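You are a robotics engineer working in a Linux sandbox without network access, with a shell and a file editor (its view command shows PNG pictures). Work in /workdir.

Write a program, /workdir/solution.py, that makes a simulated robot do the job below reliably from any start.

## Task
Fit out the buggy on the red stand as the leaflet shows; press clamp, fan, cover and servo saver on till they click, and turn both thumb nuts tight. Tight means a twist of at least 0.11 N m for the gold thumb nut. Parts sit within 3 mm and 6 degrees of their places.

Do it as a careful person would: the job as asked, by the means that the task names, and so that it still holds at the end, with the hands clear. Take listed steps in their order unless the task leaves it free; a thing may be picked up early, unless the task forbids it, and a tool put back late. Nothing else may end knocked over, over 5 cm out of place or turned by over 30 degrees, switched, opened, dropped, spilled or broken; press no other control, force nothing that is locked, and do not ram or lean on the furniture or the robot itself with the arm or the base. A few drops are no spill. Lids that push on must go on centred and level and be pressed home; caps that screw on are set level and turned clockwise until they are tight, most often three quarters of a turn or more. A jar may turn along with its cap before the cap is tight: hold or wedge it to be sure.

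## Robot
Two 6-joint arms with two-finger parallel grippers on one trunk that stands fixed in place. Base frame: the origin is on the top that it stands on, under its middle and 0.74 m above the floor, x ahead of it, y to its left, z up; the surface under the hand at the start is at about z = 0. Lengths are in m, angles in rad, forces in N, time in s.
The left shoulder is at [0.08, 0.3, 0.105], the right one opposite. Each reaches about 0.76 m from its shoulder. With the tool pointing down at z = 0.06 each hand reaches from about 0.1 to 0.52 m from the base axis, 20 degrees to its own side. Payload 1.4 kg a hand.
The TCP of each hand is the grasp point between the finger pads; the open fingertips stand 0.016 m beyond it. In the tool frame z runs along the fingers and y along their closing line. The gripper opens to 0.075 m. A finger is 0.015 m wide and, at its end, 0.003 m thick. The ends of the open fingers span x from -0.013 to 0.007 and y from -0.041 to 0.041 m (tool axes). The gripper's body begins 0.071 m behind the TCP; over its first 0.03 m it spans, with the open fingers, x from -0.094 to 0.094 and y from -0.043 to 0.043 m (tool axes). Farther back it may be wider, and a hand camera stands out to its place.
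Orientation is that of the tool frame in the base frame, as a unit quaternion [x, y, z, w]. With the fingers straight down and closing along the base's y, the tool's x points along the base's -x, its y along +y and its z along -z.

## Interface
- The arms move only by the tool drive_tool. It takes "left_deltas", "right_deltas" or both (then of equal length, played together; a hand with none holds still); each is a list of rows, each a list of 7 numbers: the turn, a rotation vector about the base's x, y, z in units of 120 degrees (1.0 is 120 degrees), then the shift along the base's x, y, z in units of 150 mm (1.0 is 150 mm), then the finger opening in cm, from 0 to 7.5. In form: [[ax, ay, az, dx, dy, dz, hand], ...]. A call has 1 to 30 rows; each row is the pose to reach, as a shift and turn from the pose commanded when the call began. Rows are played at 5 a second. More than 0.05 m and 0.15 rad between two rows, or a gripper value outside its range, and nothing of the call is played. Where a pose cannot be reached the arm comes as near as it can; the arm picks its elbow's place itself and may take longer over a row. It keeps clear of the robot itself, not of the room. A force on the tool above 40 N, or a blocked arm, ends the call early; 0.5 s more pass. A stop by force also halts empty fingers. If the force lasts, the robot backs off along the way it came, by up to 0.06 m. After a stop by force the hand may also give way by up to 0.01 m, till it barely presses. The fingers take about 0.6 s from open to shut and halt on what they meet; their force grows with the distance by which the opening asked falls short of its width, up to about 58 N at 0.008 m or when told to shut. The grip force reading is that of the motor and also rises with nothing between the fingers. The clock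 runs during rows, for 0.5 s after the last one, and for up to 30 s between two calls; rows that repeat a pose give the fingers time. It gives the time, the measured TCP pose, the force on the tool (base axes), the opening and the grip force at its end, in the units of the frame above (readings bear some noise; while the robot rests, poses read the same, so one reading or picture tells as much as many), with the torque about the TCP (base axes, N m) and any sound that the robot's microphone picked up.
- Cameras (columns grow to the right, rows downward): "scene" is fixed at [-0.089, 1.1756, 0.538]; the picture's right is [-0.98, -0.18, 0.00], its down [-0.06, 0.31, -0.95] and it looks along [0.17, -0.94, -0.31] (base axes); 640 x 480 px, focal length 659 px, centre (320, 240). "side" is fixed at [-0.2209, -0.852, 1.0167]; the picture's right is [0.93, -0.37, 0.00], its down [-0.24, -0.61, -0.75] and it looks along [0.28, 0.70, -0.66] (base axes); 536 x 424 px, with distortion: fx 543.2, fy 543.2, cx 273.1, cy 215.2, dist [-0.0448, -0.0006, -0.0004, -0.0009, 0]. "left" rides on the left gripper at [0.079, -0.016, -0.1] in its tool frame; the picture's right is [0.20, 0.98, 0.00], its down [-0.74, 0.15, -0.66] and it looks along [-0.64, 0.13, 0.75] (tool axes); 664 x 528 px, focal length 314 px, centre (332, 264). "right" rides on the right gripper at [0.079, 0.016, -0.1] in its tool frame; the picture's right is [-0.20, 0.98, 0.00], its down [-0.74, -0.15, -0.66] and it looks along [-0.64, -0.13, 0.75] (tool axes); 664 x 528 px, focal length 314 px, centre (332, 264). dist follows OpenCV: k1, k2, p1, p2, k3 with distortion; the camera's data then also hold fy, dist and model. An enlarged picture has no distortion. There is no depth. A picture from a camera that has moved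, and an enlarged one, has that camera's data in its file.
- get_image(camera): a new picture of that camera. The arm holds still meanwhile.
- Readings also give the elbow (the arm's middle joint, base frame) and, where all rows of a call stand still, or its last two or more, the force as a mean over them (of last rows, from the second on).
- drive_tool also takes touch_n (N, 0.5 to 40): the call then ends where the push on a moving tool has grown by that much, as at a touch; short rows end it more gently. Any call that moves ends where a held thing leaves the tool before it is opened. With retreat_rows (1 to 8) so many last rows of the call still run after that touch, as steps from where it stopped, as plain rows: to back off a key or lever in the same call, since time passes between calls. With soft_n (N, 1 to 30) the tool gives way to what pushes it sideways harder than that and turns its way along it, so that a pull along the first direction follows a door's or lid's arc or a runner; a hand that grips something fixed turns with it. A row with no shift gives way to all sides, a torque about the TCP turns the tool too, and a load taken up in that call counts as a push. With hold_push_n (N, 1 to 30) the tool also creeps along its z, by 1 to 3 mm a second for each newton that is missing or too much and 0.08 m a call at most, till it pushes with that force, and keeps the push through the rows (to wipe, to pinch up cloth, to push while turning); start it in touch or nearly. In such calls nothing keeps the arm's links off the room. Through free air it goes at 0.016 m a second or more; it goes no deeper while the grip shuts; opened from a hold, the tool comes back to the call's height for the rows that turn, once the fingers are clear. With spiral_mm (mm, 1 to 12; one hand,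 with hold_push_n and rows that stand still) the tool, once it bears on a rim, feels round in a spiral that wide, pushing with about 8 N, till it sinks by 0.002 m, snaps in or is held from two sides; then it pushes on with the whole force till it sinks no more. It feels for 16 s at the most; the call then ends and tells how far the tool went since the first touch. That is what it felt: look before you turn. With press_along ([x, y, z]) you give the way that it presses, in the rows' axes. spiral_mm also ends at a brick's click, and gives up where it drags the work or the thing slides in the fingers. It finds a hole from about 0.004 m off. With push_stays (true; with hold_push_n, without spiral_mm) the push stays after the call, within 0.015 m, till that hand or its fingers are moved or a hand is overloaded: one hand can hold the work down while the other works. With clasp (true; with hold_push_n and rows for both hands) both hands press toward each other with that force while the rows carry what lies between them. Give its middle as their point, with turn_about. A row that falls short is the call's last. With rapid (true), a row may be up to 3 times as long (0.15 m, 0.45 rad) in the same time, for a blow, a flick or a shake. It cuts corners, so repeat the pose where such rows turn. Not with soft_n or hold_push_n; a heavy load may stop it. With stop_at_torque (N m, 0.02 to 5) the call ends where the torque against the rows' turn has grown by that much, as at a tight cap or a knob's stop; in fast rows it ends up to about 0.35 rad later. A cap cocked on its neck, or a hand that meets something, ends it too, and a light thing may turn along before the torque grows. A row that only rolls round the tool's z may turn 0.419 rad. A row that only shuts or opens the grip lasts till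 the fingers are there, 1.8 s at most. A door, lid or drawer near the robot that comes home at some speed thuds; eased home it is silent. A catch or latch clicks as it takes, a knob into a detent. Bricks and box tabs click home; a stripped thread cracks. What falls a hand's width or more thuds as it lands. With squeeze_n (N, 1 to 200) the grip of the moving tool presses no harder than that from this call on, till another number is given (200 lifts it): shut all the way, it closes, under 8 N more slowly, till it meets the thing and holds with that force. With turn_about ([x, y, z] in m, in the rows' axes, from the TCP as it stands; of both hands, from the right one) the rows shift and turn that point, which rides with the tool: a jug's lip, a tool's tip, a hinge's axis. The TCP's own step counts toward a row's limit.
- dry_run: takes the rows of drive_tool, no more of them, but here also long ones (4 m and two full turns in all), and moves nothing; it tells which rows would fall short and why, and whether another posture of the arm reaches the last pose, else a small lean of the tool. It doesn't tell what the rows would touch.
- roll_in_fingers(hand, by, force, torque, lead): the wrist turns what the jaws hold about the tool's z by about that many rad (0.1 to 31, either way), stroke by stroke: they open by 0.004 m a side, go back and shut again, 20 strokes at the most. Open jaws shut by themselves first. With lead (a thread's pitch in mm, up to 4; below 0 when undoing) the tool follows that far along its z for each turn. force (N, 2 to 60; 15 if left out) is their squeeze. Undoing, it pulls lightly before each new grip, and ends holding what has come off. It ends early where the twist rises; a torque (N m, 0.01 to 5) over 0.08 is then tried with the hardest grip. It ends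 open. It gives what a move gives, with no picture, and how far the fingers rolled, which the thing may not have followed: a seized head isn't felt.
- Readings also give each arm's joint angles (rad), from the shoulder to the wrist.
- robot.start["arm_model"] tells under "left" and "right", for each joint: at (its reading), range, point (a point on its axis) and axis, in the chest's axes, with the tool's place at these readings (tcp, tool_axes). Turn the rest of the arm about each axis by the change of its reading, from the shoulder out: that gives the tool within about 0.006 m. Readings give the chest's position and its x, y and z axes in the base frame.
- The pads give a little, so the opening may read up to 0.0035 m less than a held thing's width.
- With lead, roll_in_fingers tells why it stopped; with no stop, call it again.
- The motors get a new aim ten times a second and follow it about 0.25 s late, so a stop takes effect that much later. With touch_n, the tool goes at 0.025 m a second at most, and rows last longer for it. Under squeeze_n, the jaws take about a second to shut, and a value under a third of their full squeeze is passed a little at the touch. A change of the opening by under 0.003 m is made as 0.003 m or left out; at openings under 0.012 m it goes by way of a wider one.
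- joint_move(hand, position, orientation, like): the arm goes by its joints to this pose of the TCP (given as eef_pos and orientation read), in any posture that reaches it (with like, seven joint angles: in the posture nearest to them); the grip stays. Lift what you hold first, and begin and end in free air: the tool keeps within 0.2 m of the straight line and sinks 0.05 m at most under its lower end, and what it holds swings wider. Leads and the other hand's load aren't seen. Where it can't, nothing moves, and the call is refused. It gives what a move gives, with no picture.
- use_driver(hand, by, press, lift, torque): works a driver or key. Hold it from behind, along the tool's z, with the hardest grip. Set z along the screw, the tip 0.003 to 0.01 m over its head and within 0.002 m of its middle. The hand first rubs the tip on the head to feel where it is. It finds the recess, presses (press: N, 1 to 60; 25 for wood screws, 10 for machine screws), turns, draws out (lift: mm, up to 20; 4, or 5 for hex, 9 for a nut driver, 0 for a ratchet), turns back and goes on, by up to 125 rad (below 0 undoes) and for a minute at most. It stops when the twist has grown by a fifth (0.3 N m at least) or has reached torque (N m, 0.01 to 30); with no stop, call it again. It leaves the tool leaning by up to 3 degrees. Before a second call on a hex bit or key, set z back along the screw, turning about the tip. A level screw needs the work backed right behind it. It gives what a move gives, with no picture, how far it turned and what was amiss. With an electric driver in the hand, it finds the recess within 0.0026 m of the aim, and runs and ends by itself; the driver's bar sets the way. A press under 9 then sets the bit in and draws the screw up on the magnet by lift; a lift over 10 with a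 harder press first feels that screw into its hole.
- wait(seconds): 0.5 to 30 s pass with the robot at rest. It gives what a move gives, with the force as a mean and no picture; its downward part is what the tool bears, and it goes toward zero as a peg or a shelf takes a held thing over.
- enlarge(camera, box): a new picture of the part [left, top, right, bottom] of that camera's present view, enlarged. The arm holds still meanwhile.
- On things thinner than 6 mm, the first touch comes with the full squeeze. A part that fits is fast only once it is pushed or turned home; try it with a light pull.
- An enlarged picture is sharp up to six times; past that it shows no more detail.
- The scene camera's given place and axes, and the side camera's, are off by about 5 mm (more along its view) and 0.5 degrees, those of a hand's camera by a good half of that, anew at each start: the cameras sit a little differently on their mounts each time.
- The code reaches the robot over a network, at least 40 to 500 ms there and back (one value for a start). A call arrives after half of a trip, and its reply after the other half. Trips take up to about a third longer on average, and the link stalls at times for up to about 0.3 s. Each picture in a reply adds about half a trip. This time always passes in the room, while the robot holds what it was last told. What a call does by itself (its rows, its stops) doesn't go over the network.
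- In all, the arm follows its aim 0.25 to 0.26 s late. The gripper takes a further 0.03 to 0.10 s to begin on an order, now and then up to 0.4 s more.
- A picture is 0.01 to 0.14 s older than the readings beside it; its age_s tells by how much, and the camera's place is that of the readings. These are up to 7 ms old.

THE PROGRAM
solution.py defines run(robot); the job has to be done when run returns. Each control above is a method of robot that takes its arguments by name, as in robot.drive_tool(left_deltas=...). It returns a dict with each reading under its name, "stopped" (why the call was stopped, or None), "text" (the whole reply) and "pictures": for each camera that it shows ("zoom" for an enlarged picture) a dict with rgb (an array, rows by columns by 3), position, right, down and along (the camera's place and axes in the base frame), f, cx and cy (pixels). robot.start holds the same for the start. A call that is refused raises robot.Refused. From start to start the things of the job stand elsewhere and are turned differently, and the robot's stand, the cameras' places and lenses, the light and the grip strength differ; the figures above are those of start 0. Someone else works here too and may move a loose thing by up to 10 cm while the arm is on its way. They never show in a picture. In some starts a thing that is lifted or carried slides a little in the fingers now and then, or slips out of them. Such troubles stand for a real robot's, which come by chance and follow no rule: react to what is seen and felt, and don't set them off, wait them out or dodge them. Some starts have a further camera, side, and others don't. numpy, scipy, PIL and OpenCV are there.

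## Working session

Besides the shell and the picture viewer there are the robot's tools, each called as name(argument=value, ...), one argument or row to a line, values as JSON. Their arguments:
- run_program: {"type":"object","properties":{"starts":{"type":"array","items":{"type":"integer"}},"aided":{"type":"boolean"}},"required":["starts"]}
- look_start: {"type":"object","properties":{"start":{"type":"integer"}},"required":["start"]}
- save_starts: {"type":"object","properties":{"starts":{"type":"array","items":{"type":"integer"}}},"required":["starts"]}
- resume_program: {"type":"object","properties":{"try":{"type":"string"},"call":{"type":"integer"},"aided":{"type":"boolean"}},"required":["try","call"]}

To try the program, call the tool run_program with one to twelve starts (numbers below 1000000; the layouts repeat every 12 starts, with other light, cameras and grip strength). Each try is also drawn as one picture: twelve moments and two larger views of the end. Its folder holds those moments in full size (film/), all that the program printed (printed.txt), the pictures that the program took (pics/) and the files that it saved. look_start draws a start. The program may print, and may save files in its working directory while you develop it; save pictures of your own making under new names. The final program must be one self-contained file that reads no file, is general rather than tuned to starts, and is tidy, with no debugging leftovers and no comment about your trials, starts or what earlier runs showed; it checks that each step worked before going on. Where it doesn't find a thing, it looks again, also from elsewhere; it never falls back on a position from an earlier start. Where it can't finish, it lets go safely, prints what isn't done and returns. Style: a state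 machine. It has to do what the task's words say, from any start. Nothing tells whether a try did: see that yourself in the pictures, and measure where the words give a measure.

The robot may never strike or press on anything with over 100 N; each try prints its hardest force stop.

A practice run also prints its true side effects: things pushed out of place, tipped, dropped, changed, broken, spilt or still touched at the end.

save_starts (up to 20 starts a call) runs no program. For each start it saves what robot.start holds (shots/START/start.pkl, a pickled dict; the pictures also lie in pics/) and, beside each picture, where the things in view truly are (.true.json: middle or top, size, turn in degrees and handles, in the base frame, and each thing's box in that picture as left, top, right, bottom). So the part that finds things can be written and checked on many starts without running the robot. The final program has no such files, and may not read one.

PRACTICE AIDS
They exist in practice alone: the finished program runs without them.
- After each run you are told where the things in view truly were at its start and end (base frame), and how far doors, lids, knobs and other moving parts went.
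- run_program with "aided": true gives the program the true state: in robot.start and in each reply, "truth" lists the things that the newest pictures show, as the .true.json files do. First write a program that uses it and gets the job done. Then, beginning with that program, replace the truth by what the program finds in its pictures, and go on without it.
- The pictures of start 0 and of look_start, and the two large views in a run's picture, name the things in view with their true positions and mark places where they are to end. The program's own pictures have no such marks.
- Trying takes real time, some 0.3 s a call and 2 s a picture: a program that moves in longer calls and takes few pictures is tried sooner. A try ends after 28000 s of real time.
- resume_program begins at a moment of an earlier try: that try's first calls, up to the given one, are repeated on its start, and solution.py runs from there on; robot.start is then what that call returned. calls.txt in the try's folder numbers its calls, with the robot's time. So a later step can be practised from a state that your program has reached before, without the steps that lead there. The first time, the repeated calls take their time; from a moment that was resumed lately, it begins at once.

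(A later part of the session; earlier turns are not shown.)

```bash
cd /workdir && cp -r src bak/src_ctx8a && grep -n -v -E "buggy|CHECKPOINT" runs/037_start47/out.txt | awk -F: '$1>20' | cut -c1-170 | grep -n -E "MOVE|laid|rim|dip|slid|level|down|press|pull|hop|sunk|TROUBLE|HEARD|grip|lifted|END" | cut -d: -f3- | head -120
```

```text
140 336s MOVE motor right 0.34 6.0 > 2.27 6.0 seat 0 tip [0 0 13.0] w 36.0
146 343s grip [-0.03 0.47 0.6] 35.4 36.0 49.4 [-0.1 0.5 1.8]
147 344s lifted 35.4 [-0.2 -0.1 -3.5] [1.1 -2.15 -2.4]
157 353s laid [-0.09 0.08 2.75 0.12 -0.2 -0.05] [0.5 -1.1 -0.6]
163 361s MOVE clamp right 0.26 6.0 > 0.04 6.0 [-137.0 -20.9 12.9] 0 tip [0 0 3.5] w 43.8
170 368s grip [0.24 -0.29 -1.02] 42.5 43.8 50.3 [-2.2 0.6 1.2]
171 369s lifted 42.5 [-0.4 -0.4 -2.6] [0.06 -1.97 -2.49]
178 376s put down -0.61 [0 0.7 5.3]
182 388s MOVE clamp left 1.58 36.0 > 1.58 36.0 [-204.2 66.5 4.0] 0 tip [0 0 3.5] w 43.8
192 397s grip [1.1 0.04 1.09] 42.8 43.8 49.8 [-0.2 -0.6 1.7]
193 398s lifted 42.8 [-0.2 -0.1 -1.7] [0.44 -0.15 0.41]
200 406s put down -0.53 [1 0.8 3.0]
204 410s MOVE clamp left 0.04 6.0 > 0.8 6.0 seat 0 tip [0 0 25.0] w 25.8
211 415s grip [0.56 0.05 -0.94] 24.8 25.8 50.1 [0.4 0.2 0.4]
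212 416s lifted 24.8 [0.3 0.5 -1] [0.38 -0.6 0.06]
224 427s laid [-0.3 -0.27 2.18 -0.05 -0.12 -0.03] [0.4 -0.7 0.7]
225 428s press 9 [-0.43 -0.07 -1.29 0.01 0.11 -0.15] [2.6 -3.6 9.2]
226 428s press 15 [0.16 0.58 -2.02 0.16 0.08 0.04] [1.1 -1.7 11.9]
227 429s press 21 [-1.34 0.1 -3.1 0.29 0.13 -0.18] [-0.5 1 16.0]
228 430s    HEARD snap None
228 430s press 27 [-0.05 1 -4.7 0.4 0.25 0.18] [-1.4 1.4 21.2]
235 470s MOVE strap right 2.66 24.0 > 11.8 24.0 [79.8 -197.3 3.0] [-141.0 0 0] tip [0 -13.0 5.0] w 11.5
243 484s grip [0.06 0.18 -0.12] 18.7 11.5 49.7 [0.7 0.4 2.4]
246 486s TROUBLE the fingers did not close on the strap as they should
251 529s MOVE strap right 0 0 > 0 0 [125.0 -285.0 0] 0 tip [0 0 5.0] w 11.5
258 542s grip [-0.45 -0.5 0.24] 10.9 11.5 50.2 [2 0.5 3.5]
259 544s lifted 10.9 [1.8 -0.1 -0.5] [0.12 0.33 -2.51]
264 549s put down -0.8 [2 0 3.8]
268 585s MOVE strap right 1.37 24.0 > 11.8 24.0 [79.8 -197.3 3.0] [-141.0 0 0] tip [0 -13.0 5.0] w 11.5
273 596s grip [0.34 -0.5 -0.06] 18.7 11.5 49.5 [0.8 -1.1 3.4]
276 597s TROUBLE the fingers did not close on the strap as they should
281 636s MOVE strap right 1.8 24.0 > 11.8 24.0 [79.8 -197.3 3.0] [-141.0 0 0] tip [0 -13.0 5.0] w 11.5
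287 647s grip [0.73 -0.46 0.01] 18.7 11.5 50.0 [0.7 -0.6 3.3]
290 649s TROUBLE the fingers did not close on the strap as they should
295 690s MOVE strap right 2.2 24.0 > 11.8 24.0 [79.8 -197.3 3.0] [-141.0 0 0] tip [0 -13.0 5.0] w 11.5
303 702s grip [0.71 0.07 1.31] 18.7 11.5 49.7 [-0.6 0.8 1.8]
306 703s TROUBLE the fingers did not close on the strap as they should
311 746s MOVE strap right 2.64 24.0 > 11.8 24.0 [79.8 -197.3 3.0] [-141.0 0 0] tip [0 -13.0 5.0] w 11.5
318 758s grip [-0.9 0.27 0.33] 18.4 11.5 50.1 [-0.1 -0.1 2.5]
321 760s TROUBLE the fingers did not close on the strap as they should
326 799s MOVE strap right 3.1 24.0 > 11.8 24.0 [79.8 -197.3 3.0] [-141.0 0 0] tip [0 -13.0 5.0] w 11.5
335 812s grip [-1.1 0.7 -0.15] 10.9 11.5 49.6 [2.4 1.2 0]
336 813s lifted 10.9 [-0.2 0 -2] [0.74 -0.07 0.07]
356 845s put down -0.3 [0.3 0.5 2.1]
364 883s MOVE strap right 0.18 12.0 > 5.0 12.0 [-22.0 -217.2 3.0] [-25.5 44.2 0] tip [0 0 5.0] w 11.5
371 894s grip [0.97 0.22 -0.15] 10.9 11.5 49.8 [-0.7 -1.6 0.2]
372 895s lifted 10.9 [-0.8 -1.4 -1.7] [0.15 -0.53 -4.1]
389 919s put down -1.04 [0.8 1.4 4.4]
396 946s MOVE speed controller right 0.58 6.0 > 0.04 6.0 [-150.0 -35.0 0] 0 tip [0 0 9.0] w 34.0
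402 953s grip [-0.35 0.83 0.88] 33.3 34.0 50.0 [-0.4 2 -0.2]
403 954s lifted 33.3 [0.5 0.4 -2.1] [0.87 -1.38 -2.83]
408 958s put down -1.42 [-0.5 1.7 6.2]
412 961s MOVE speed controller left 0 0 > 0 0 seat 0 tip [0 0 9.0] w 34.0
419 967s grip [0.17 0.65 1.46] 33.3 34.0 49.7 [-0.8 0.8 2.4]
420 968s lifted 33.3 [0.1 1 -1.7] [-0.12 1.94 -1.37]
434 983s rim [1.98 -2.51 5.9 -0.03 -0.02 -0.15] [0 -0.6 6.1]
435 984s dip [1.77 -2.6 6.7 -4.9 -4.9 0.2] [1.4 -1.4 3.3]
436 985s slid [-2.27 1.04 3.5 -4.8 -4.6 -0.03] [2.8 -4.1 -0.2]
437 987s level [-2 1.42 -0.39 -0.13 0.29 0.45] [0.7 -1.3 4.3]
438 988s down [-0.66 -0.25 0.18 0.09 0.22 0.25] [0 0.9 2.1]
444 1000s MOVE fan left 2.06 24.0 > 1.15 24.0 [25.0 240.0 0] 0 tip [0 9.0 5.0] w 28.0
452 1008s grip [-0.17 -0.27 0.05] 26.9 28.0 49.9 [1.4 0.4 2]
453 1010s lifted 26.9 [0.2 -0.1 -0.9] [-0.22 -1.24 2.16]
461 1015s put down -2.24 [0 1 4.0]
465 1017s MOVE fan left 0 0 > 0 0 seat 0 tip [0 0 5.0] w 28.0
474 1024s grip [-0.19 0.29 0.15] 26.9 28.0 50.1 [-1.2 0.1 1.9]
475 1025s lifted 26.9 [0.2 0.3 -1.2] [-1.25 1.74 -1.76]
489 1039s rim [1.95 1.35 0.46 -0.07 0.06 -0.16] [2 -2.6 0.5]
490 1040s dip [1.51 0.64 0.34 5.2 -5.6 -0.01] [-0.4 0.7 3.9]
491 1041s slid [-1.18 -1.86 0.69 5.3 -5.5 0.1] [0.6 3.3 1.9]
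492 1043s level [-1 -2.09 -1.24 -0.46 0.07 0.02] [2 0 5.7]
493 1044s down [1.49 0.36 -1.51 -0.18 -0.18 0.26] [-0.6 0.2 6.5]
494 1045s press 9 [0.43 0.13 -0.65 0.08 -0.07 0] [0.7 -0.6 12.7]
495 1045s    HEARD snap None
495 1045s press 15 [-0.06 0.35 -2.16 0.18 -0.06 -0.06] [0.2 -1.1 14.2]
502 1052s MOVE receiver left 0.04 6.0 > 0.2 6.0 seat 0 tip [0 0 7.0] w 24.0
511 1058s grip [1.47 0.05 -1.63] 23.1 24.0 50.4 [-1.6 0.5 -1.1]
512 1063s lifted 23.1 [-4.1 3.1 -2.3] [0.73 0.23 1.31]
523 1074s rim [2.23 1.82 4.9 -0.14 0.14 0.12] [-0.9 -1.8 2.3]
524 1075s dip [0.58 0.51 2.07 5.8 -4.2 -0.16] [-1.5 2.1 2.8]
525 1076s slid [-1.64 -1.38 3.2 5.7 -4.2 0.11] [0.3 3.0 -1.8]
526 1078s level [-1.81 -1.84 0.57 -0.01 0.15 -0.22] [1.6 1.4 3.6]
527 1079s down [0.64 0.64 0.47 0.03 -0.26 0.11] [0.9 -2.5 3.5]
533 1088s MOVE cover left 1.73 30.0 > 1.65 30.0 [0 290.0 0] 0 tip [0 11.0 7.0] w 45.6
538 1093s grip [0.62 0.28 0.26] 44.9 45.6 49.6 [-0.2 0.7 0.7]
539 1094s lifted 44.9 [-1.8 0.8 -0.4] [-0.78 -0.69 -1.18]
547 1101s put down 0.76 [0.2 1.2 3.5]
551 1103s MOVE cover left 0 0 > 0 0 seat 0 tip [0 0 7.0] w 45.6
556 1106s grip [0.12 -0.65 1.08] 44.9 45.6 50.1 [0.4 0 3.1]
557 1108s lifted 44.9 [1.7 -0.4 -0.5] [0.62 -0.83 -2.34]
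572 1126s rim [0.98 -2.11 6.6 0.27 0.19 -0.18] [1.1 -0.9 7.9]
573 1127s dip [1.75 -1.85 6.6 5.9 4.4 0.12] [0.4 -0.8 3.9]
574 1128s slid [-2.64 1.61 7.0 5.8 4.5 -0.06] [2.6 -2.4 2]
575 1130s level [-2.7 2.32 0.59 0.27 0.36 -0.07] [1.5 -1.5 10.1]
576 1131s down [-0.61 0.97 0.28 0.24 0.33 0.03] [-1.3 1.8 6.0]
577 1132s press 9 [-0.53 -0.33 -0.51 -0.02 0.04 -0.09] [0.2 0.8 11.9]
578 1133s press 15 [-0.9 -0.49 -0.94 0.03 0.11 -0.01] [0.7 -0.9 16.3]
579 1134s    HEARD snap None
579 1134s press 21 [-1.2 -1.1 -2.05 -0.02 0.38 0.01] [1.8 -1.6 20.5]
586 1145s MOVE servo left 1 0 > 1 0 [25.0 240.0 0] 0 tip [0 0 23.0] w 54.0
592 1152s grip [0.03 0.25 -1.16] 53.0 54.0 49.9 [0 -0.3 -0.3]
593 1153s lifted 53.0 [0.3 0.1 -1.3] [0.4 -0.19 0.12]
601 1160s put down -2.05 [-0.3 -0.7 3.0]
605 1163s MOVE servo left 0 0 > 0 0 seat 0 tip [0 0 18.0] w 20.0
612 1168s grip [0.51 -0.06 0.3] 19.4 20.0 50.4 [-0.5 -0.1 2.6]
613 1169s lifted 19.4 [-0.4 -0.1 -1.6] [-0.34 0.54 -1.17]
625 1180s rim [2.34 1.66 9.7 0.05 0.01 -0.2] [1.4 -1.2 7.6]
626 1182s dip [2.39 1.73 11.0 6.0 -4.6 -0.11] [1.1 -2.6 3.7]
627 1183s slid [-2.34 -1.82 10.1 5.8 -4.1 -0.02] [2.3 1.8 0.8]
628 1185s level [-1.54 -1.77 -1.01 0.01 0.48 0.11] [1.9 0 4.6]
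629 1186s down [0.56 0.6 -0.88 0.23 0.14 0.29] [0.9 -1.1 2.9]
635 1194s MOVE servo saver left 0.04 6.0 > 0.2 6.0 seat 0 tip [0 0 3] w 15.0
643 1199s grip [0.01 -0.27 -1.21] 13.6 15.0 50.0 [-1.9 1.1 0.8]
644 1200s lifted 13.6 [-1.7 1.9 -0.9] [-0.51 0.95 -4.6]
653 1217s hop [-0.05 -0.05 0] [-0.79 0.75 1.99 0.13 0.19 0.1] [0.1 -1.2 5.6]
654 1218s sunk [-1.49 0.04 1.79 -0.35 -0.29 -0.12] [1.6 -1.1 5.3]
656 1220s hop [0.11 -0.48 0] [-0.72 0.24 1.78 0.01 0.12 0.06] [-0.7 2.7 1.3]
657 1221s sunk [-0.95 -0.01 1.74 -0.01 0.1 -0.01] [0.9 -0.3 6.0]
659 1223s hop [0.42 -0.47 0] [-0.1 0.42 2.13 0.02 0.13 0.1] [0.1 -1.1 5.0]
660 1224s sunk [-0.37 -0.02 2.11 0.01 0.11 -0] [2 -1.2 6.2]
```

```bash
cd /workdir && cat src/devlog.py src/devtruth.py dev/dry.py; cat dev/o1.py dev/o3.py
```

```text
"""development log: note() goes to out.txt in the run's folder, show() saves a fit"""
import numpy as np, time, sys
F=None;LINK=None;T0=time.time();PICS=True
def fmt(v):
    if isinstance(v,np.ndarray) and v.ndim==0: v=v.item()
    if isinstance(v,np.ndarray): return '['+' '.join(fmt(x) for x in v)+']'
    if isinstance(v,(float,np.floating)): return f'{v:.2f}'.rstrip('0').rstrip('.') if abs(v)<3 else f'{v:.1f}'
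    return str(v)
def count(): return len(LINK.log) if LINK else 0
def note(*a):
    if F: print(count(),f'{time.time()-T0:.0f}s',*map(fmt,a),file=F,flush=True)
def show(fit,tag=''):
    if F and F is not sys.stdout and PICS and fit.matches:
        import cv2
        from t2 import drawfit,bright
        v=fit.matches[-1][0].view
        cv2.imwrite(f'fit{count():04d}{tag.replace(" ","_")}.jpg',drawfit(bright(v.rgb),fit,v),[1,80])
"""truth from aided runs, for the development log only"""
from s7_grasps import *
import devlog
KEY={'silver':MOTOR,'clamp':CLAMP,'orange':CONTROLLER,'fan':FAN,'purple':RECEIVER,'clear':COVER,'banded':SERVO,'saver':SAVER,'pack':PACK,'strap':STRAP,'gold':NUT}
MID={MOTOR:(4.6,0,18),CLAMP:(0,0,17),CONTROLLER:(0,0,11.5),FAN:(0,0,5.5),RECEIVER:(0,0,8),COVER:(0,0,9.5),SERVO:(0,0,21),SAVER:(0,8.5,6),PACK:(0,0,12),STRAP:(0,0,7),NUT:(0,0,6)}
def kind_of(t): return next((v for n,v in KEY.items() if n in t['name']),None) if 'size' in t else None
def versus(part,where):
    """believed middle minus true middle, in the chassis' frame"""
    L=devlog.LINK
    if not L or not getattr(L,'truth',None): return
    m=apply(where,np.array(MID[part.kind])*MM);O=inv(L.chassis)
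    c=[(apply(O,t['centre']),t) for t in L.truth if kind_of(t) is part.kind]
    if c:
        p,t=min(c,key=lambda x:norm(x[0]-m));yaw=t['yaw']+(0 if part.kind is MOTOR else 90)-yaw_of(L.chassis)/DEG
        note('   truth',part.kind.name,'at',p*1000,'yaw',wrap(yaw,360.),'tilt',t.get('tilt'),'| error',(m-p)*1000,wrap(yaw_of(where)/DEG-yaw,360/part.kind.turns))
def nut_truth(arc):
    L=devlog.LINK
    if not L or not getattr(L,'truth',None): return ''
    c=[(apply(inv(L.chassis),t['centre']),t) for t in L.truth if kind_of(t) is NUT]
    if not c: return ''
    p,t=min(c,key=lambda x:norm(x[0]-arc[0][:3,3]));return f"truth {(p*1000).round()} yaw {t['yaw']} tilt {t.get('tilt')}"
def judge(part,score,fit):
    """a candidate against all the truth seen so far"""
    L=devlog.LINK
    if not L or not getattr(L,'seen',None): return note('   cand',part.kind.name,score,fit.score,fit.points)
    from x import true_parts
    T=[w for k,w in true_parts(list(L.seen.values()),L.start) if k is part.kind];s='FALSE'
    for w in T:
        d=apply(part.where,part.kind.shape.middle)-apply(w,part.kind.shape.middle);a=min(apart(part.where@v,w)[1] for v in part.kind.alike)/DEG
        if norm(d)<.02: s=('TRUE' if a<12 or part.kind is NUT else 'TURNED')+' '+devlog.fmt(d[:2]*1000)+' %.0f'%a
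    note('   cand',part.kind.name.replace(' ','_'),score,fit.score,fit.points,s)
"""runs solution.py against a start's saved readings till its first call, to catch slips of the pen"""
import sys,os,pickle
i=sys.argv[1];os.makedirs(f'/tmp/dry_start{i}',exist_ok=True);os.chdir(f'/tmp/dry_start{i}')
class R:
    Refused=KeyError;start=pickle.load(open(f'/workdir/shots/{int(i)%12}/start.pkl','rb'))
    def __getattr__(s,n): print('first call:',n);sys.stdout.flush();os._exit(0)
g={};exec(open('/workdir/solution.py').read(),g);g['run'](R());print(open('out.txt').read() if os.path.exists('out.txt') else '')
"""offline sights: job,sight=at('037_start46/ck657',662)"""
from ck import *
from t2 import load,drawfit,bright
from mont import mont
import s8_sighting
LOGS={}
def at(path,n,job=None):
    job=job or ck(path);d=glob.glob('/workdir/runs/'+path.split('/')[0]+'*')[0]
    if d not in LOGS: LOGS[d]=pickle.load(open(d+'/log.pkl','rb'))
    log=LOGS[d];first=next(e for e in log if e)['n'];hand=log[n-1]['args']['camera'];arm=job.bench.arms[hand]
    st=next(e['r'] for e in log[n-1::-1] if e and 'left_eef_pos' in e['r'])
    for a in job.bench.arms.values(): a.link=Still(st)
    ns=[n-1,n] if log[n-2]['name']=='get_image' else [n]
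    fs=sorted((f for f in glob.glob(d+'/pics/*.png') if '/000_' not in f),key=lambda f:int(f.split('/')[-1].split('_')[0]))
    cs=[e['n'] for e in log if e and e['name'] in('get_image','enlarge')];fs=dict(zip(cs[::-1],fs[::-1]))
    ps=[load(fs[k]) for k in ns]
    q=inverse(hand,camera_of(ps[0])@inv(arm.stated_mount))[0]
    L=types.SimpleNamespace(log=[0]*n,truth=log[n-1]['r'].get('truth'),chassis=BB(int(d.split('start')[1])));devlog.LINK=L
    return job,Sight(arm,[View(p) for p in ps],q)
def pic(fit,tag=''):
    v=fit.matches[-1][0].view;im=drawfit(bright(v.rgb),fit,v);cv2.putText(im,tag,(5,22),0,.7,(0,255,255),2);return im
def lines(run,word):
    """(checkpoint before, call) for each log line with that word"""
    out=[];c=None
    for l in open(f'/workdir/runs/{run}/out.txt'):
        w=l.split()
        if len(w)>3 and w[2]=='CHECKPOINT': c=int(w[0]),w[3],int(w[4])
        if len(w)>3 and w[2]==word and c: out.append((c,int(w[0]),l.strip()))
    return out
from o1 import *
ims=[]
for run in ('037_start46','037_start47'):
    L=lines(run,'CHECKPOINT');P=lines(run,'part')
    for (c,name,step),n,l in P:
        nxt=[x for x in L if x[1]==n+1 and x[0][1]=='choose']
        if name!='seat' or not nxt: continue
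        devlog.F=None;job,s=at(f'{run}/ck{n+1}',n);p=job.part;fit_buggy(job.bench,s)
        sc=[]
        import s8_sighting as S
        f=fit_placed(job.bench,s,p,p.seat);devlog.F=sys.stdout
        print(p.kind.name,round(f.score,2),f.points,is_home(p.kind,p.where,p.seat))
        if f.score<.9: ims.append(pic(f))
mont(ims,'/workdir/pics/a.png',3,600)
```

```bash
cd /workdir && for r in 037_start46 023_start11 024_start11 025_start11 028_start11; do echo == $r; grep -h -E "^[0-9]+ [0-9]+s (MOVE (servo saver|strap|thumb|pack).*seat|hop|sunk|down)" runs/$r/out.txt 2>/dev/null | cut -c1-110 | awk '/MOVE/{p=1} p' | tail -22; done; grep -n "def \|^class " src/s10_finder.py src/s5_planning.py; head -20 src/s1_geometry.py
```

```text
== 037_start46
778 1451s sunk [-0.69 0.97 8.7 -0.05 -0.17 0.19] [1 -2.4 7.8]
780 1454s hop [-0.3 1.54 1.22] [-3.6 1.32 8.1 0.72 0.54 -0.09] [1.8 -2.8 4.8]
781 1455s sunk [-3.2 1.9 8.5 -0.01 -0.16 -0.08] [1.3 -2.6 6.0]
783 1458s hop [-0.3 1.54 1.22] [-2.93 0.57 8.8 0.24 0.41 0.01] [1.3 -3.0 3.8]
784 1459s sunk [-3.2 0.72 8.9 0.04 -0.27 -0.14] [0 -2 4.1]
786 1463s hop [-0.3 1.54 1.22] [-0.71 2.33 7.8 0.7 0.58 0.25] [0.5 -2.6 4.1]
787 1464s sunk [-0.89 2.34 8.8 -0.27 -0.1 0.25] [1.1 -4.3 7.0]
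793 1471s hop [0.07 -0.11 0.37] [-0.64 1.79 10.9 -0.03 -0.07 0.4] [0.9 -3.2 5.9]
795 1474s hop [-0.4 0.01 -0.79] [-0.88 0.22 10.4 0.2 0.1 0.11] [0.8 -2 3.8]
797 1476s hop [-0.5 0.21 0.21] [2.92 -0.3 10.3 -0.1 0.04 -0.04] [-0.1 1.7 4.0]
799 1479s hop [-0.5 0.21 0.21] [2.35 0.24 10.1 0.15 0.05 -0.14] [1.6 -1.7 6.1]
801 1481s hop [-0.5 0.21 0.21] [1.7 0.98 10.5 -0.05 -0.05 -0.17] [-0.5 -0.2 3.6]
803 1483s hop [-0.2 0.45 -0.42] [-0.38 -0.88 10.0 0.19 -0.11 -0.28] [-0.5 -1.5 5.4]
804 1484s sunk [0.32 -0.35 9.6 0.12 -0.04 -0.06] [0.5 -2.5 8.3]
806 1486s hop [-0.5 0.21 0.21] [-0.37 -1.13 10.1 -0.02 0.11 -0.12] [0.2 -1.3 6.9]
808 1488s hop [-0.45 -0.46 -0.9] [0.15 0.01 10.2 0.02 0.1 0.05] [1.3 -3.6 5.8]
810 1490s hop [-0.38 -0.83 -0.36] [-0.26 0.91 10.3 -0.11 -0.09 -0.05] [0.7 -3.1 6.2]
812 1492s hop [-1.2 0.88 1.39] [0.13 -1.2 10.2 0.15 0.07 0.01] [0.9 -3.0 4.6]
814 1494s hop [-1.19 0.49 0.69] [1.63 -0.62 10.3 0.07 0.05 0.2] [0.3 -2.6 5.4]
816 1496s hop [-0.51 -1.24 0.79] [0.83 -1.21 10.2 0.08 0.04 -0.06] [1 -3.6 4.9]
818 1498s hop [-0.59 -1.39 -1.38] [1.51 1.89 10.1 0.08 0.15 0.08] [1.5 -3.1 5.0]
820 1500s hop [-0.51 -1.24 0.79] [2.04 2.94 10.2 -0.1 0.02 0.11] [0.3 -0.8 4.5]
== 023_start11
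== 024_start11
== 025_start11
== 028_start11
src/s10_finder.py:10:class Table:
src/s10_finder.py:11:    def __init__(self, base):
src/s10_finder.py:22:    def clutter(self):
src/s10_finder.py:26:    def lower(self, cells, heights):
src/s10_finder.py:30:    def carve(self, record):
src/s10_finder.py:41:    def trim(self):
src/s10_finder.py:48:    def lean_back(self):
src/s10_finder.py:60:    def is_off(self, points):
src/s10_finder.py:65:    def backdrop(self, record):
src/s10_finder.py:73:    def account_for(self, shape, where, margin):
src/s10_finder.py:80:    def openness(self, points):
src/s10_finder.py:94:def buggy_marks():
src/s10_finder.py:103:def buggy_guess(record, cells, random):
src/s10_finder.py:118:def find_buggy(bench):
src/s10_finder.py:135:def under_buggy(points):
src/s10_finder.py:140:def patterns(kind):
src/s10_finder.py:144:def clearness(camera, lens, screened, points):
src/s10_finder.py:151:def best_view(bench, arms, points, worth, distances, elevations, margin=0.03):
src/s10_finder.py:162:class Finder:
src/s10_finder.py:165:    def __init__(self, bench):
src/s10_finder.py:170:    def forget(self, near=None):
src/s10_finder.py:175:    def missing(self):
src/s10_finder.py:178:    def record(self, sight, view):
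src/s10_finder.py:184:    def trim(self):
src/s10_finder.py:192:    def keep(self, sight):
src/s10_finder.py:198:    def visit(self, arm, q, detail=None):
src/s10_finder.py:205:    def explore(self, least, enough=1.8):
src/s10_finder.py:218:    def has_room(self, kind, where):
src/s10_finder.py:223:    def guesses(self):
src/s10_finder.py:229:    def follow_up(self, least, tries, proof):
src/s10_finder.py:240:    def inspect(self, kind, where, proof=PROOF):
src/s10_finder.py:255:    def identify(self, sight, guess):
src/s5_planning.py:7:def distance_to(things, points, reach=FIELD_REACH):
src/s5_planning.py:22:def placed(frames, spheres):
src/s5_planning.py:28:def sphere_gap(a, b):
src/s5_planning.py:40:def finger_cloud(gap, points=FINGER_POINTS):
src/s5_planning.py:46:def finger_spheres(gap):
src/s5_planning.py:53:def arm_spheres(hand, frames, gap):
src/s5_planning.py:59:def own_room(hand, q, gap):
src/s5_planning.py:69:class Space:
src/s5_planning.py:72:    def __init__(self, arm, things, other, gap, load=None):
src/s5_planning.py:76:    def room(self, spheres):
src/s5_planning.py:81:    def body(self, q, frames=None):
src/s5_planning.py:92:    def fingers(self, tools, gap=None, things=None):
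src/s5_planning.py:97:    def all(self, q):
src/s5_planning.py:107:    def clear_way(self, a, b, ends, margin):
src/s5_planning.py:113:    def route(self, start, goal):
src/s5_planning.py:124:    def climbs(self, q, ends, margin):
src/s5_planning.py:133:    def joined(self, trees, ends, margin, tries):
src/s5_planning.py:155:    def shortened(self, way, ends, margin):
src/s5_planning.py:164:def joint_span(change):
import functools
import itertools
import types

import cv2
import numpy as np
from scipy import ndimage, stats
from scipy.spatial import ConvexHull
from scipy.spatial.transform import Rotation
from devlog import note, show  # DEV

# ----------------------------------------------------------------------------------------------------------------------
# Poses (4 x 4 matrices; most functions also take stacks of them)
# ----------------------------------------------------------------------------------------------------------------------
MM = 0.001
DEG = np.pi / 180
X, Y, Z = np.eye(3)


def rot(axis, angle):
```

```bash
cd /workdir && grep -h -E "^[0-9]+ [0-9]+s (MOVE (servo saver|strap).*seat|hop|sunk|press|   HEARD|load (servo saver|strap))" runs/037_start46/out.txt | cut -c1-120 | awk '/MOVE servo saver/{p=1} p' | head -42; for r in 023 024 025 028; do echo == $r; grep -h -E "hop|sunk|down" runs/${r}_start11/out.txt | cut -c1-110 | tail -12; done
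```

```text
648 1264s MOVE servo saver left 0 0 > 0 0 seat 0 tip [0 0 3] w 15.0
659 1277s load servo saver 0.65 314 [-0.6 -0.28 0.08] [-0.08 -0.58 0.62]
662 1283s load servo saver 0.61 284 [-0.23 -0.16 -0.02] [-0.11 -0.68 0.53]
668 1291s hop [-0.05 -0.05 0] [-0.52 0.58 0.1 -0.04 0.27 -0.06] [-0.7 0.8 4.7]
669 1292s sunk [-0.64 -0.18 0.04 -0.17 0.08 -0.15] [0.3 -0.5 5.0]
670 1293s press 9 [-0.69 -0.56 -0.41 -0.03 0.06 -0.13] [1.2 -1.5 11.0]
671 1294s press 15 [-0.26 -0.24 -1.02 -0.09 0.14 0.03] [0.5 -0.1 13.8]
672 1295s    HEARD snap None
672 1295s press 21 [-0.33 -0.83 -2.76 -0.2 0.2 0.02] [0.4 1.1 16.8]
734 1382s MOVE strap left 0.29 0 > 0 0 seat 0 tip [0 0 5.0] w 11.5
748 1412s load strap 0.9 346 [-0.22 0.07 0.23] [-0.11 -0.19 0.34]
751 1415s load strap 0.9 347 [0.24 -0.02 -0.16] [-0.09 -0.02 0]
754 1420s hop [0.07 -0.11 0.37] [-0.39 0.08 10.9 0.02 0.18 -0.25] [0.1 -0.6 4.2]
756 1422s hop [-0.66 -0.1 0.33] [0.89 2.08 11.2 -0.19 -0.04 0.22] [1.1 -3.9 4.9]
758 1424s hop [-0.5 0.21 0.21] [0.62 1.54 10.9 -0.03 0.07 0.14] [-0.3 -0.9 5.1]
760 1427s hop [-0.56 0.34 -0.07] [0.55 0.22 10.8 0 -0.01 0.02] [1.9 -3.3 5.9]
762 1429s hop [0.06 1.19 1.48] [0.35 0.75 10.0 0.15 0.27 0.14] [1.1 -1.3 5.1]
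764 1431s hop [0.06 1.19 1.48] [0.5 0.58 10.9 -0.26 -0.17 0.03] [1.8 -2.2 4.2]
766 1434s hop [0.06 1.19 1.48] [-0.01 0.28 10.4 0.18 0.06 0.17] [1.4 -2.5 4.1]
768 1437s hop [-0.07 1.56 -0.5] [-0.68 0.18 9.8 0.5 0.27 0.08] [1.7 -2.6 4.3]
769 1438s sunk [-0.53 0.33 9.5 -0.03 -0.04 0.09] [1.1 -1.7 4.8]
771 1441s hop [-0.07 1.56 -0.5] [-0.59 0.46 8.7 0.62 0.39 0.15] [1.6 -3.2 4.1]
772 1442s sunk [-0.46 0.86 9.1 0.04 -0 0.15] [2 -2.6 6.4]
774 1446s hop [-0.07 1.56 -0.5] [-1.23 1 9.0 0.32 0.35 0.16] [0.5 -2.8 2.6]
775 1447s sunk [-1.18 1.15 9.6 -0.45 -0.27 0.19] [0 -2.6 5.9]
777 1450s hop [-0.07 1.56 -0.5] [-1.35 0.43 8.7 0.3 0.14 0.1] [-0.1 -1.6 5.0]
778 1451s sunk [-0.69 0.97 8.7 -0.05 -0.17 0.19] [1 -2.4 7.8]
780 1454s hop [-0.3 1.54 1.22] [-3.6 1.32 8.1 0.72 0.54 -0.09] [1.8 -2.8 4.8]
781 1455s sunk [-3.2 1.9 8.5 -0.01 -0.16 -0.08] [1.3 -2.6 6.0]
783 1458s hop [-0.3 1.54 1.22] [-2.93 0.57 8.8 0.24 0.41 0.01] [1.3 -3.0 3.8]
784 1459s sunk [-3.2 0.72 8.9 0.04 -0.27 -0.14] [0 -2 4.1]
786 1463s hop [-0.3 1.54 1.22] [-0.71 2.33 7.8 0.7 0.58 0.25] [0.5 -2.6 4.1]
787 1464s sunk [-0.89 2.34 8.8 -0.27 -0.1 0.25] [1.1 -4.3 7.0]
791 1467s load strap 0.86 365 [-0.28 -0.05 -0.33] [-0.1 1.44 -0.13]
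793 1471s hop [0.07 -0.11 0.37] [-0.64 1.79 10.9 -0.03 -0.07 0.4] [0.9 -3.2 5.9]
795 1474s hop [-0.4 0.01 -0.79] [-0.88 0.22 10.4 0.2 0.1 0.11] [0.8 -2 3.8]
797 1476s hop [-0.5 0.21 0.21] [2.92 -0.3 10.3 -0.1 0.04 -0.04] [-0.1 1.7 4.0]
799 1479s hop [-0.5 0.21 0.21] [2.35 0.24 10.1 0.15 0.05 -0.14] [1.6 -1.7 6.1]
801 1481s hop [-0.5 0.21 0.21] [1.7 0.98 10.5 -0.05 -0.05 -0.17] [-0.5 -0.2 3.6]
803 1483s hop [-0.2 0.45 -0.42] [-0.38 -0.88 10.0 0.19 -0.11 -0.28] [-0.5 -1.5 5.4]
804 1484s sunk [0.32 -0.35 9.6 0.12 -0.04 -0.06] [0.5 -2.5 8.3]
806 1486s hop [-0.5 0.21 0.21] [-0.37 -1.13 10.1 -0.02 0.11 -0.12] [0.2 -1.3 6.9]
== 023
387 394s hop -1 0 [-1.85 1.58 -0.03] [-0.4 -0.02 4.1 -0.09 0.04 0.18] [0 -1.7 -2.7]
393 397s hop 0 1 [-0.41 -1.35 -0.34] [-0.03 0.01 4.3 -0.24 0.11 0.01] [0.6 -2.7 4.4]
399 401s hop 0 -1 [-0.41 0.2 0.1] [-0.54 0.02 7.4 -0.12 -0.07 -0.16] [-0.6 -1.9 2.3]
405 404s hop 2 0 [1.93 -0.64 -0.13] [2.98 -0.87 8.5 -0.4 -0.2 0.12] [0.5 -2.6 6.1]
411 407s hop -2 0 [-2.4 0.77 0.12] [-1.3 -0.09 6.3 -0.32 -0.04 0.05] [0.3 0.5 -0.1]
415 409s hop 0 2 [0.08 2.23 -0.06] [-0.47 2.59 8.1 -0.01 0.08 -0.07] [0.8 -1.4 4.9]
421 412s hop 0 -2 [-0.91 -0.68 0.15] [-0.17 -2.69 8.2 -0.02 -0.04 0.02] [0.9 -1.8 6.6]
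427 415s hop 1 1 [0.53 1.57 0.3] [1.52 0.73 8.2 -0.31 -0.16 0.04] [0.2 -3.2 1.8]
433 418s hop -1 -1 [0.16 -0.5 0.06] [-1.97 -1.06 5.1 0.14 0.03 -0.03] [1 0.9 0.1]
439 421s hop 1 -1 [0.9 -0.81 -0.18] [-0.68 -0.87 7.7 -0.13 -0.09 -0.35] [-0.1 -3.1 4.6]
443 424s hop -1 1 [-1 1.19 0.12] [-1.2 -0.48 4.7 -0.37 -0.06 -0.24] [1.1 -2.2 1.6]
449 427s hop 0 0 [-0.17 -1.14 -0.33] [0.88 -0.41 8.1 -0.34 -0.16 0.13] [-0.6 -1.4 3.1]
== 024
268 26s hop [0.07 -0.11 0.37] [0.13 -0 7.9 -0.11 -0.16 0.11] [1.3 1.1 0.5]
269 27s sunk [0.96 -1.03 2.72 -0.22 0.1 -0.13] [-1 -1.2 0.6]
270 27s down [0.14 -0.55 0.47 -0.17 0.04 -0.03] [1.2 1.1 2.6]
295 50s hop [-0.05 -0.05 0] [-1.94 -0.46 4.5 -0.09 0.28 -0.4] [-0.4 -0.6 2.8]
296 51s sunk [-2.63 -0.95 4.5 -0.15 0.24 -0.41] [1.4 -2.7 6.8]
== 025
== 028
297 29s hop [-0.05 -0.05 0] [-1.93 0.11 5.9 0.05 0.45 0.08] [0.9 -1.3 1.8]
298 30s sunk [-2.41 -0.84 2.74 -0.12 0.29 -0.04] [1.2 -3.1 3.7]
```

```bash
cd /workdir && sed -n 135,272p src/s10_finder.py; sed -n 60,125p src/s5_planning.py
```

```text
def under_buggy(points):
    return (np.abs(points[..., :2]) < BUGGY.high[:2] + 0.02).all(-1)


@functools.cache
def patterns(kind):
    return [Pattern(kind.shape, rest, kind.turns) for rest in kind.rests[:2]]


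def clearness(camera, lens, screened, points):
    """How well points show in a picture, from 0 to 1."""
    seen = apply(inv(camera), points)
    steepness = (camera[2, 3] - points[:, 2]) / norm(seen)
    return (1 - lens.pick(screened, lens.project(seen), 1)) * np.clip(2.4 - 4 * norm(seen), 0, 1) * (0.6 + 0.4 * steepness)


def best_view(bench, arms, points, worth, distances, elevations, margin=0.03):
    """The arm and the posture from which the most of some points show, and the worth of those that do."""
    targets, choices = bench.random.choice(points, 200, p=worth / worth.sum()), [(0, 0, None, None)]
    for arm in arms:
        for q in free_views(bench, arm, targets, distances, elevations, margin, 60):
            camera = arm.tool(q) @ arm.mount
            gain = worth @ clearness(camera, SMALL_LENS, bench.screens(camera, SMALL_LENS, arm, q), points)
            choices.append((gain / (4 + joint_span(q - arm.q)), gain, arm, q))
    return max(choices, key=lambda choice: choice[0])[1:]


class Finder:
    """Looks over the table for the parts that are not accounted for."""

    def __init__(self, bench):
        self.bench, cells = bench, bench.table.within_reach
        self.cells = cells[(norm(cells) < KIT_RANGE) & (BUGGY.distance(cells.T) > 0.005)]
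        self.forget()

    def forget(self, near=None):
        """Begins anew, as things have moved; they are looked for first near a given point."""
        self.records, self.inspected, self.looks = [], [], np.zeros(len(self.cells))
        self.interest = np.ones(len(self.cells)) if near is None else 0.3 + 8 * np.exp(-(norm(self.cells - near * (1, 1, 0)) / 0.12) ** 2)

    def missing(self):
        return [kind for kind in KIT if sum(part.kind is kind for part in self.bench.parts) < len(kind.seats)]

    def record(self, sight, view):
        screened = self.bench.screens(sight.camera, view, sight.arm, sight.q)
        record = Record(view, sight.camera, cv2.dilate(screened, np.ones((5, 5))))
        self.bench.table.backdrop(record)
        return record

    def trim(self):
        self.bench.table.trim()
        self.bench.table.lean_back()
        on_table = ~self.bench.table.is_off(self.cells)
        self.cells, self.looks, self.interest = self.cells[on_table], self.looks[on_table], self.interest[on_table]
        for record in self.records:
            self.bench.table.backdrop(record)

    def keep(self, sight):
        record = self.record(sight, sight.views[0])
        self.records.append(record)
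        self.looks += clearness(record.camera, record, np.uint8(record.colours == 0), self.cells + Z * 0.006)
        self.bench.table.carve(record)

    def visit(self, arm, q, detail=None):
        self.bench.travel(arm, q, OPEN)
        sight = arm.look([None] if detail is None else [None, zoom_on(arm, detail)])
        fit_buggy(self.bench, sight)
        self.keep(sight)
        return sight

    def explore(self, least, enough=1.8):
        """Takes the view that shows the most of what has been seen the least; tells whether there was one worth taking."""
        worth = self.interest * np.maximum(1 - self.looks / enough, 0) ** 2
        worth *= np.where(under_buggy(self.cells), 5, 1)
        if not worth.any():
            return False
        gain, arm, q = best_view(self.bench, self.bench.arms.values(), self.cells[worth > 0] + Z * 0.006, worth[worth > 0],
                                 [0.2, 0.26, 0.33, 0.42], [15, 22, 30, 45, 60, 75, 88])
        note('explore', gain, worth.sum())  # DEV
        if gain > least:
            self.visit(arm, q)
        return gain > least

    def has_room(self, kind, where):
        """Whether a part could lie there, for all that is known."""
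        things = self.bench.fixtures() + [part.thing for part in self.bench.parts]
        return distance_to(things, apply(where, skin(kind)[::3])).min() > -0.004

    def guesses(self):
        """Where the missing parts seem to lie, the clearest first: score, kind and pose."""
        found = [(score, kind, where) for kind in self.missing() for pattern in patterns(kind)
                 for score, where in pattern.best(pattern.likely(self.cells, self.records), self.records, 5)]
        return sorted(found, key=lambda guess: -guess[0])

    def follow_up(self, least, tries, proof):
        """Has a close look at each guess that is clear enough, unless that spot has had its tries."""
        before = list(self.inspected)
        for score, kind, where in self.guesses():
            middle = apply(where, kind.shape.middle)
            had, fresh = [sum(norm(middle - spot) < 0.015 for spot in spots) for spots in (before, self.inspected[len(before):])]
            if score > least and kind in self.missing() and had < tries and not fresh and self.has_room(kind, where):
                self.inspected.append(middle)
                note('guess', kind.name, score, middle[:2] * 1000)  # DEV
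                self.inspect(kind, where, proof)

    def inspect(self, kind, where, proof=PROOF):
        """Looks closely at a spot where a part may lie, and adds what lies there to the bench if that is clear enough.

        Less than the full proof will do only under the buggy, where a part never shows as a whole.
        """
        points = apply(where, skin(kind))[::5]
        distances = np.array([0.15, 0.19, 0.24]) + kind.shape.radius / 2
        _, arm, q = best_view(self.bench, self.bench.arms.values(), points, np.ones(len(points)), distances, [15, 25, 35, 50, 65])
        if arm:
            score, part = self.identify(self.visit(arm, q, corners_round(kind, where, 0.025)), Part(kind, where))
            note('identified', score, part and part.kind.name)  # DEV
            if part and score > (proof if under_buggy(part.middle) else PROOF):
                self.bench.parts.append(part)
                self.bench.table.account_for(*part.thing, 0.012 + 0.5 * part.kind.shape.high[2])

    def identify(self, sight, guess):
        """The missing part that a close view shows best near a guess, after its score."""
        records = [self.record(sight, sight.views[-1])]
        near = self.cells[norm(self.cells - guess.middle * (1, 1, 0)) < 0.012 + guess.kind.shape.radius / 6]
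        found = sorted([(score, kind, where) for kind in self.missing() for pattern in patterns(kind)
                        for score, where in pattern.best(near, records, 1) if self.has_room(kind, where)], key=lambda f: -f[0])
        found = [f for f in found[:6] if f[0] > max(0.2, 0.7 * found[0][0])]
        pattern = max(patterns(guess.kind), key=lambda pattern: pattern.rest[2, :3] @ guess.where[2, :3])
        place = np.r_[guess.middle[:2], yaw_of(guess.where @ inv(pattern.rest))]
        best = 0, None
        for score, kind, where in found + [(pattern.scores(place[None], records)[0], guess.kind, guess.where)]:
            part = Part(kind, where)
            if np.sqrt(score) > best[0]:
                fit = fit_part(self.bench, sight, part, [0.004, 0.004, 0.001, 0.006, 0.006, 0.15], 0.015)
                part.where = resting(kind, sight.camera @ fit.where)
                judge(part, score, fit)  # DEV
                best = max(best, (np.sqrt(score) * fit.score * min(1, fit.points / 60), part), key=lambda choice: choice[0])
        return best
    """How far a posture is from those that the robot refuses, as it keeps well off its own body."""
    frames = link_frames(hand, q)
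    upper, _, wrist, _, palm, _ = arm_spheres(hand, frames, 0)
    fingers = placed(frames[6], np.pad(finger_cloud(gap, FINGER_EDGES), ((0, 0), (0, 1))))
    spheres = np.concatenate([wrist - (0, 0, 0, 0.012), palm - (0, 0, 0, 0.006), fingers], -2)
    return np.minimum((distance_to(KEEP_OUT, spheres[..., :3]) - spheres[..., 3]).min(-1),
                      sphere_gap(spheres[..., wrist.shape[-2]:, :], upper) - 0.005)


class Space:
    """Tells how much room an arm has in given postures, with its fingers and what they hold."""

    def __init__(self, arm, things, other, gap, load=None):
        self.arm, self.things, self.other, self.gap, self.outline = arm, things, other, gap, FINGER_POINTS
        self.load = None if load is None else np.c_[load, np.zeros(len(load))]

    def room(self, spheres):
        distance = distance_to(self.things, spheres[..., :3])
        distance[distance > 0.99 * FIELD_REACH] = 1
        return (np.minimum(distance, spheres[..., 2]) - spheres[..., 3]).min(-1)

    def body(self, q, frames=None):
        """Room round the arm up to the palm; the links are known less well and count as thicker."""
        frames = frames or self.arm.frames(q)
        upper, fore, wrist, neck, palm, fingers = arm_spheres(self.arm.hand, frames, self.gap)
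        ahead = ((frames[4] - frames[0])[..., :3, 3] * frames[0][..., :3, 0]).sum(-1)
        links, outer = np.concatenate([fore, wrist, neck], -2), np.concatenate([palm, fingers], -2)
        gaps = [self.room(palm), self.room(links) - 0.006, self.room(upper[..., 2:, :]) - 0.006,
                2 * own_room(self.arm.hand, q, self.gap), sphere_gap(outer, upper), sphere_gap(outer, fore) - 0.004,
                sphere_gap(np.concatenate([upper, links, outer], -2), self.other) - 0.02, ahead - 0.03]
        return np.min(gaps, 0)

    def fingers(self, tools, gap=None, things=None):
        """Room round the fingers themselves, the table left aside."""
        cloud = finger_cloud(self.gap if gap is None else gap, self.outline)
        return distance_to(self.things if things is None else things, apply(tools, cloud), 0.02).min(-1)

    def all(self, q):
        """Room for travelling."""
        frames = self.arm.frames(q)
        room = np.minimum(self.body(q, frames), self.room(placed(frames[6], finger_spheres(self.gap))) + 0.003)
        if self.load is not None:
            load = placed(frames[6], self.load)
            links = np.concatenate([placed(frames[k], spheres) for k, spheres in LINK_SPHERES[:2]], -2)
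            room = np.min([room, self.room(load), sphere_gap(load, self.other) - 0.01, sphere_gap(load, links)], 0)
        return room

    def clear_way(self, a, b, ends, margin):
        """Whether the straight way between two postures is free; near the ends of the trip less room will do."""
        q = np.linspace(a, b, int(joint_span(b - a) / 0.012) + 2)
        need = np.min([np.minimum(margin, room - 0.001 + 0.2 * joint_span(q - end)) for end, room in ends], 0)
        return all((self.all(q[k::4]) >= need[k::4]).all() for k in (2, 0, 1, 3) if len(q) > k)

    def route(self, start, goal):
        """Postures that lead from start to goal with as much room as is easily had; None if there is no way."""
        ends = list(zip((start, goal), self.all(np.array([start, goal]))))
        if self.clear_way(start, goal, ends, 0.022):
            return [start, goal]
        for margin, tries in ((0.022, 150), (0.014, 250), (0.008, 800)):
            way = self.joined([self.climbs(q, ends, margin) for q in (start, goal)], ends, margin, tries)
            if way:
                return self.shortened(way, ends, margin)
        return None

    def climbs(self, q, ends, margin):
        """The ways from a posture straight up to several heights, as far as they are free."""
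```

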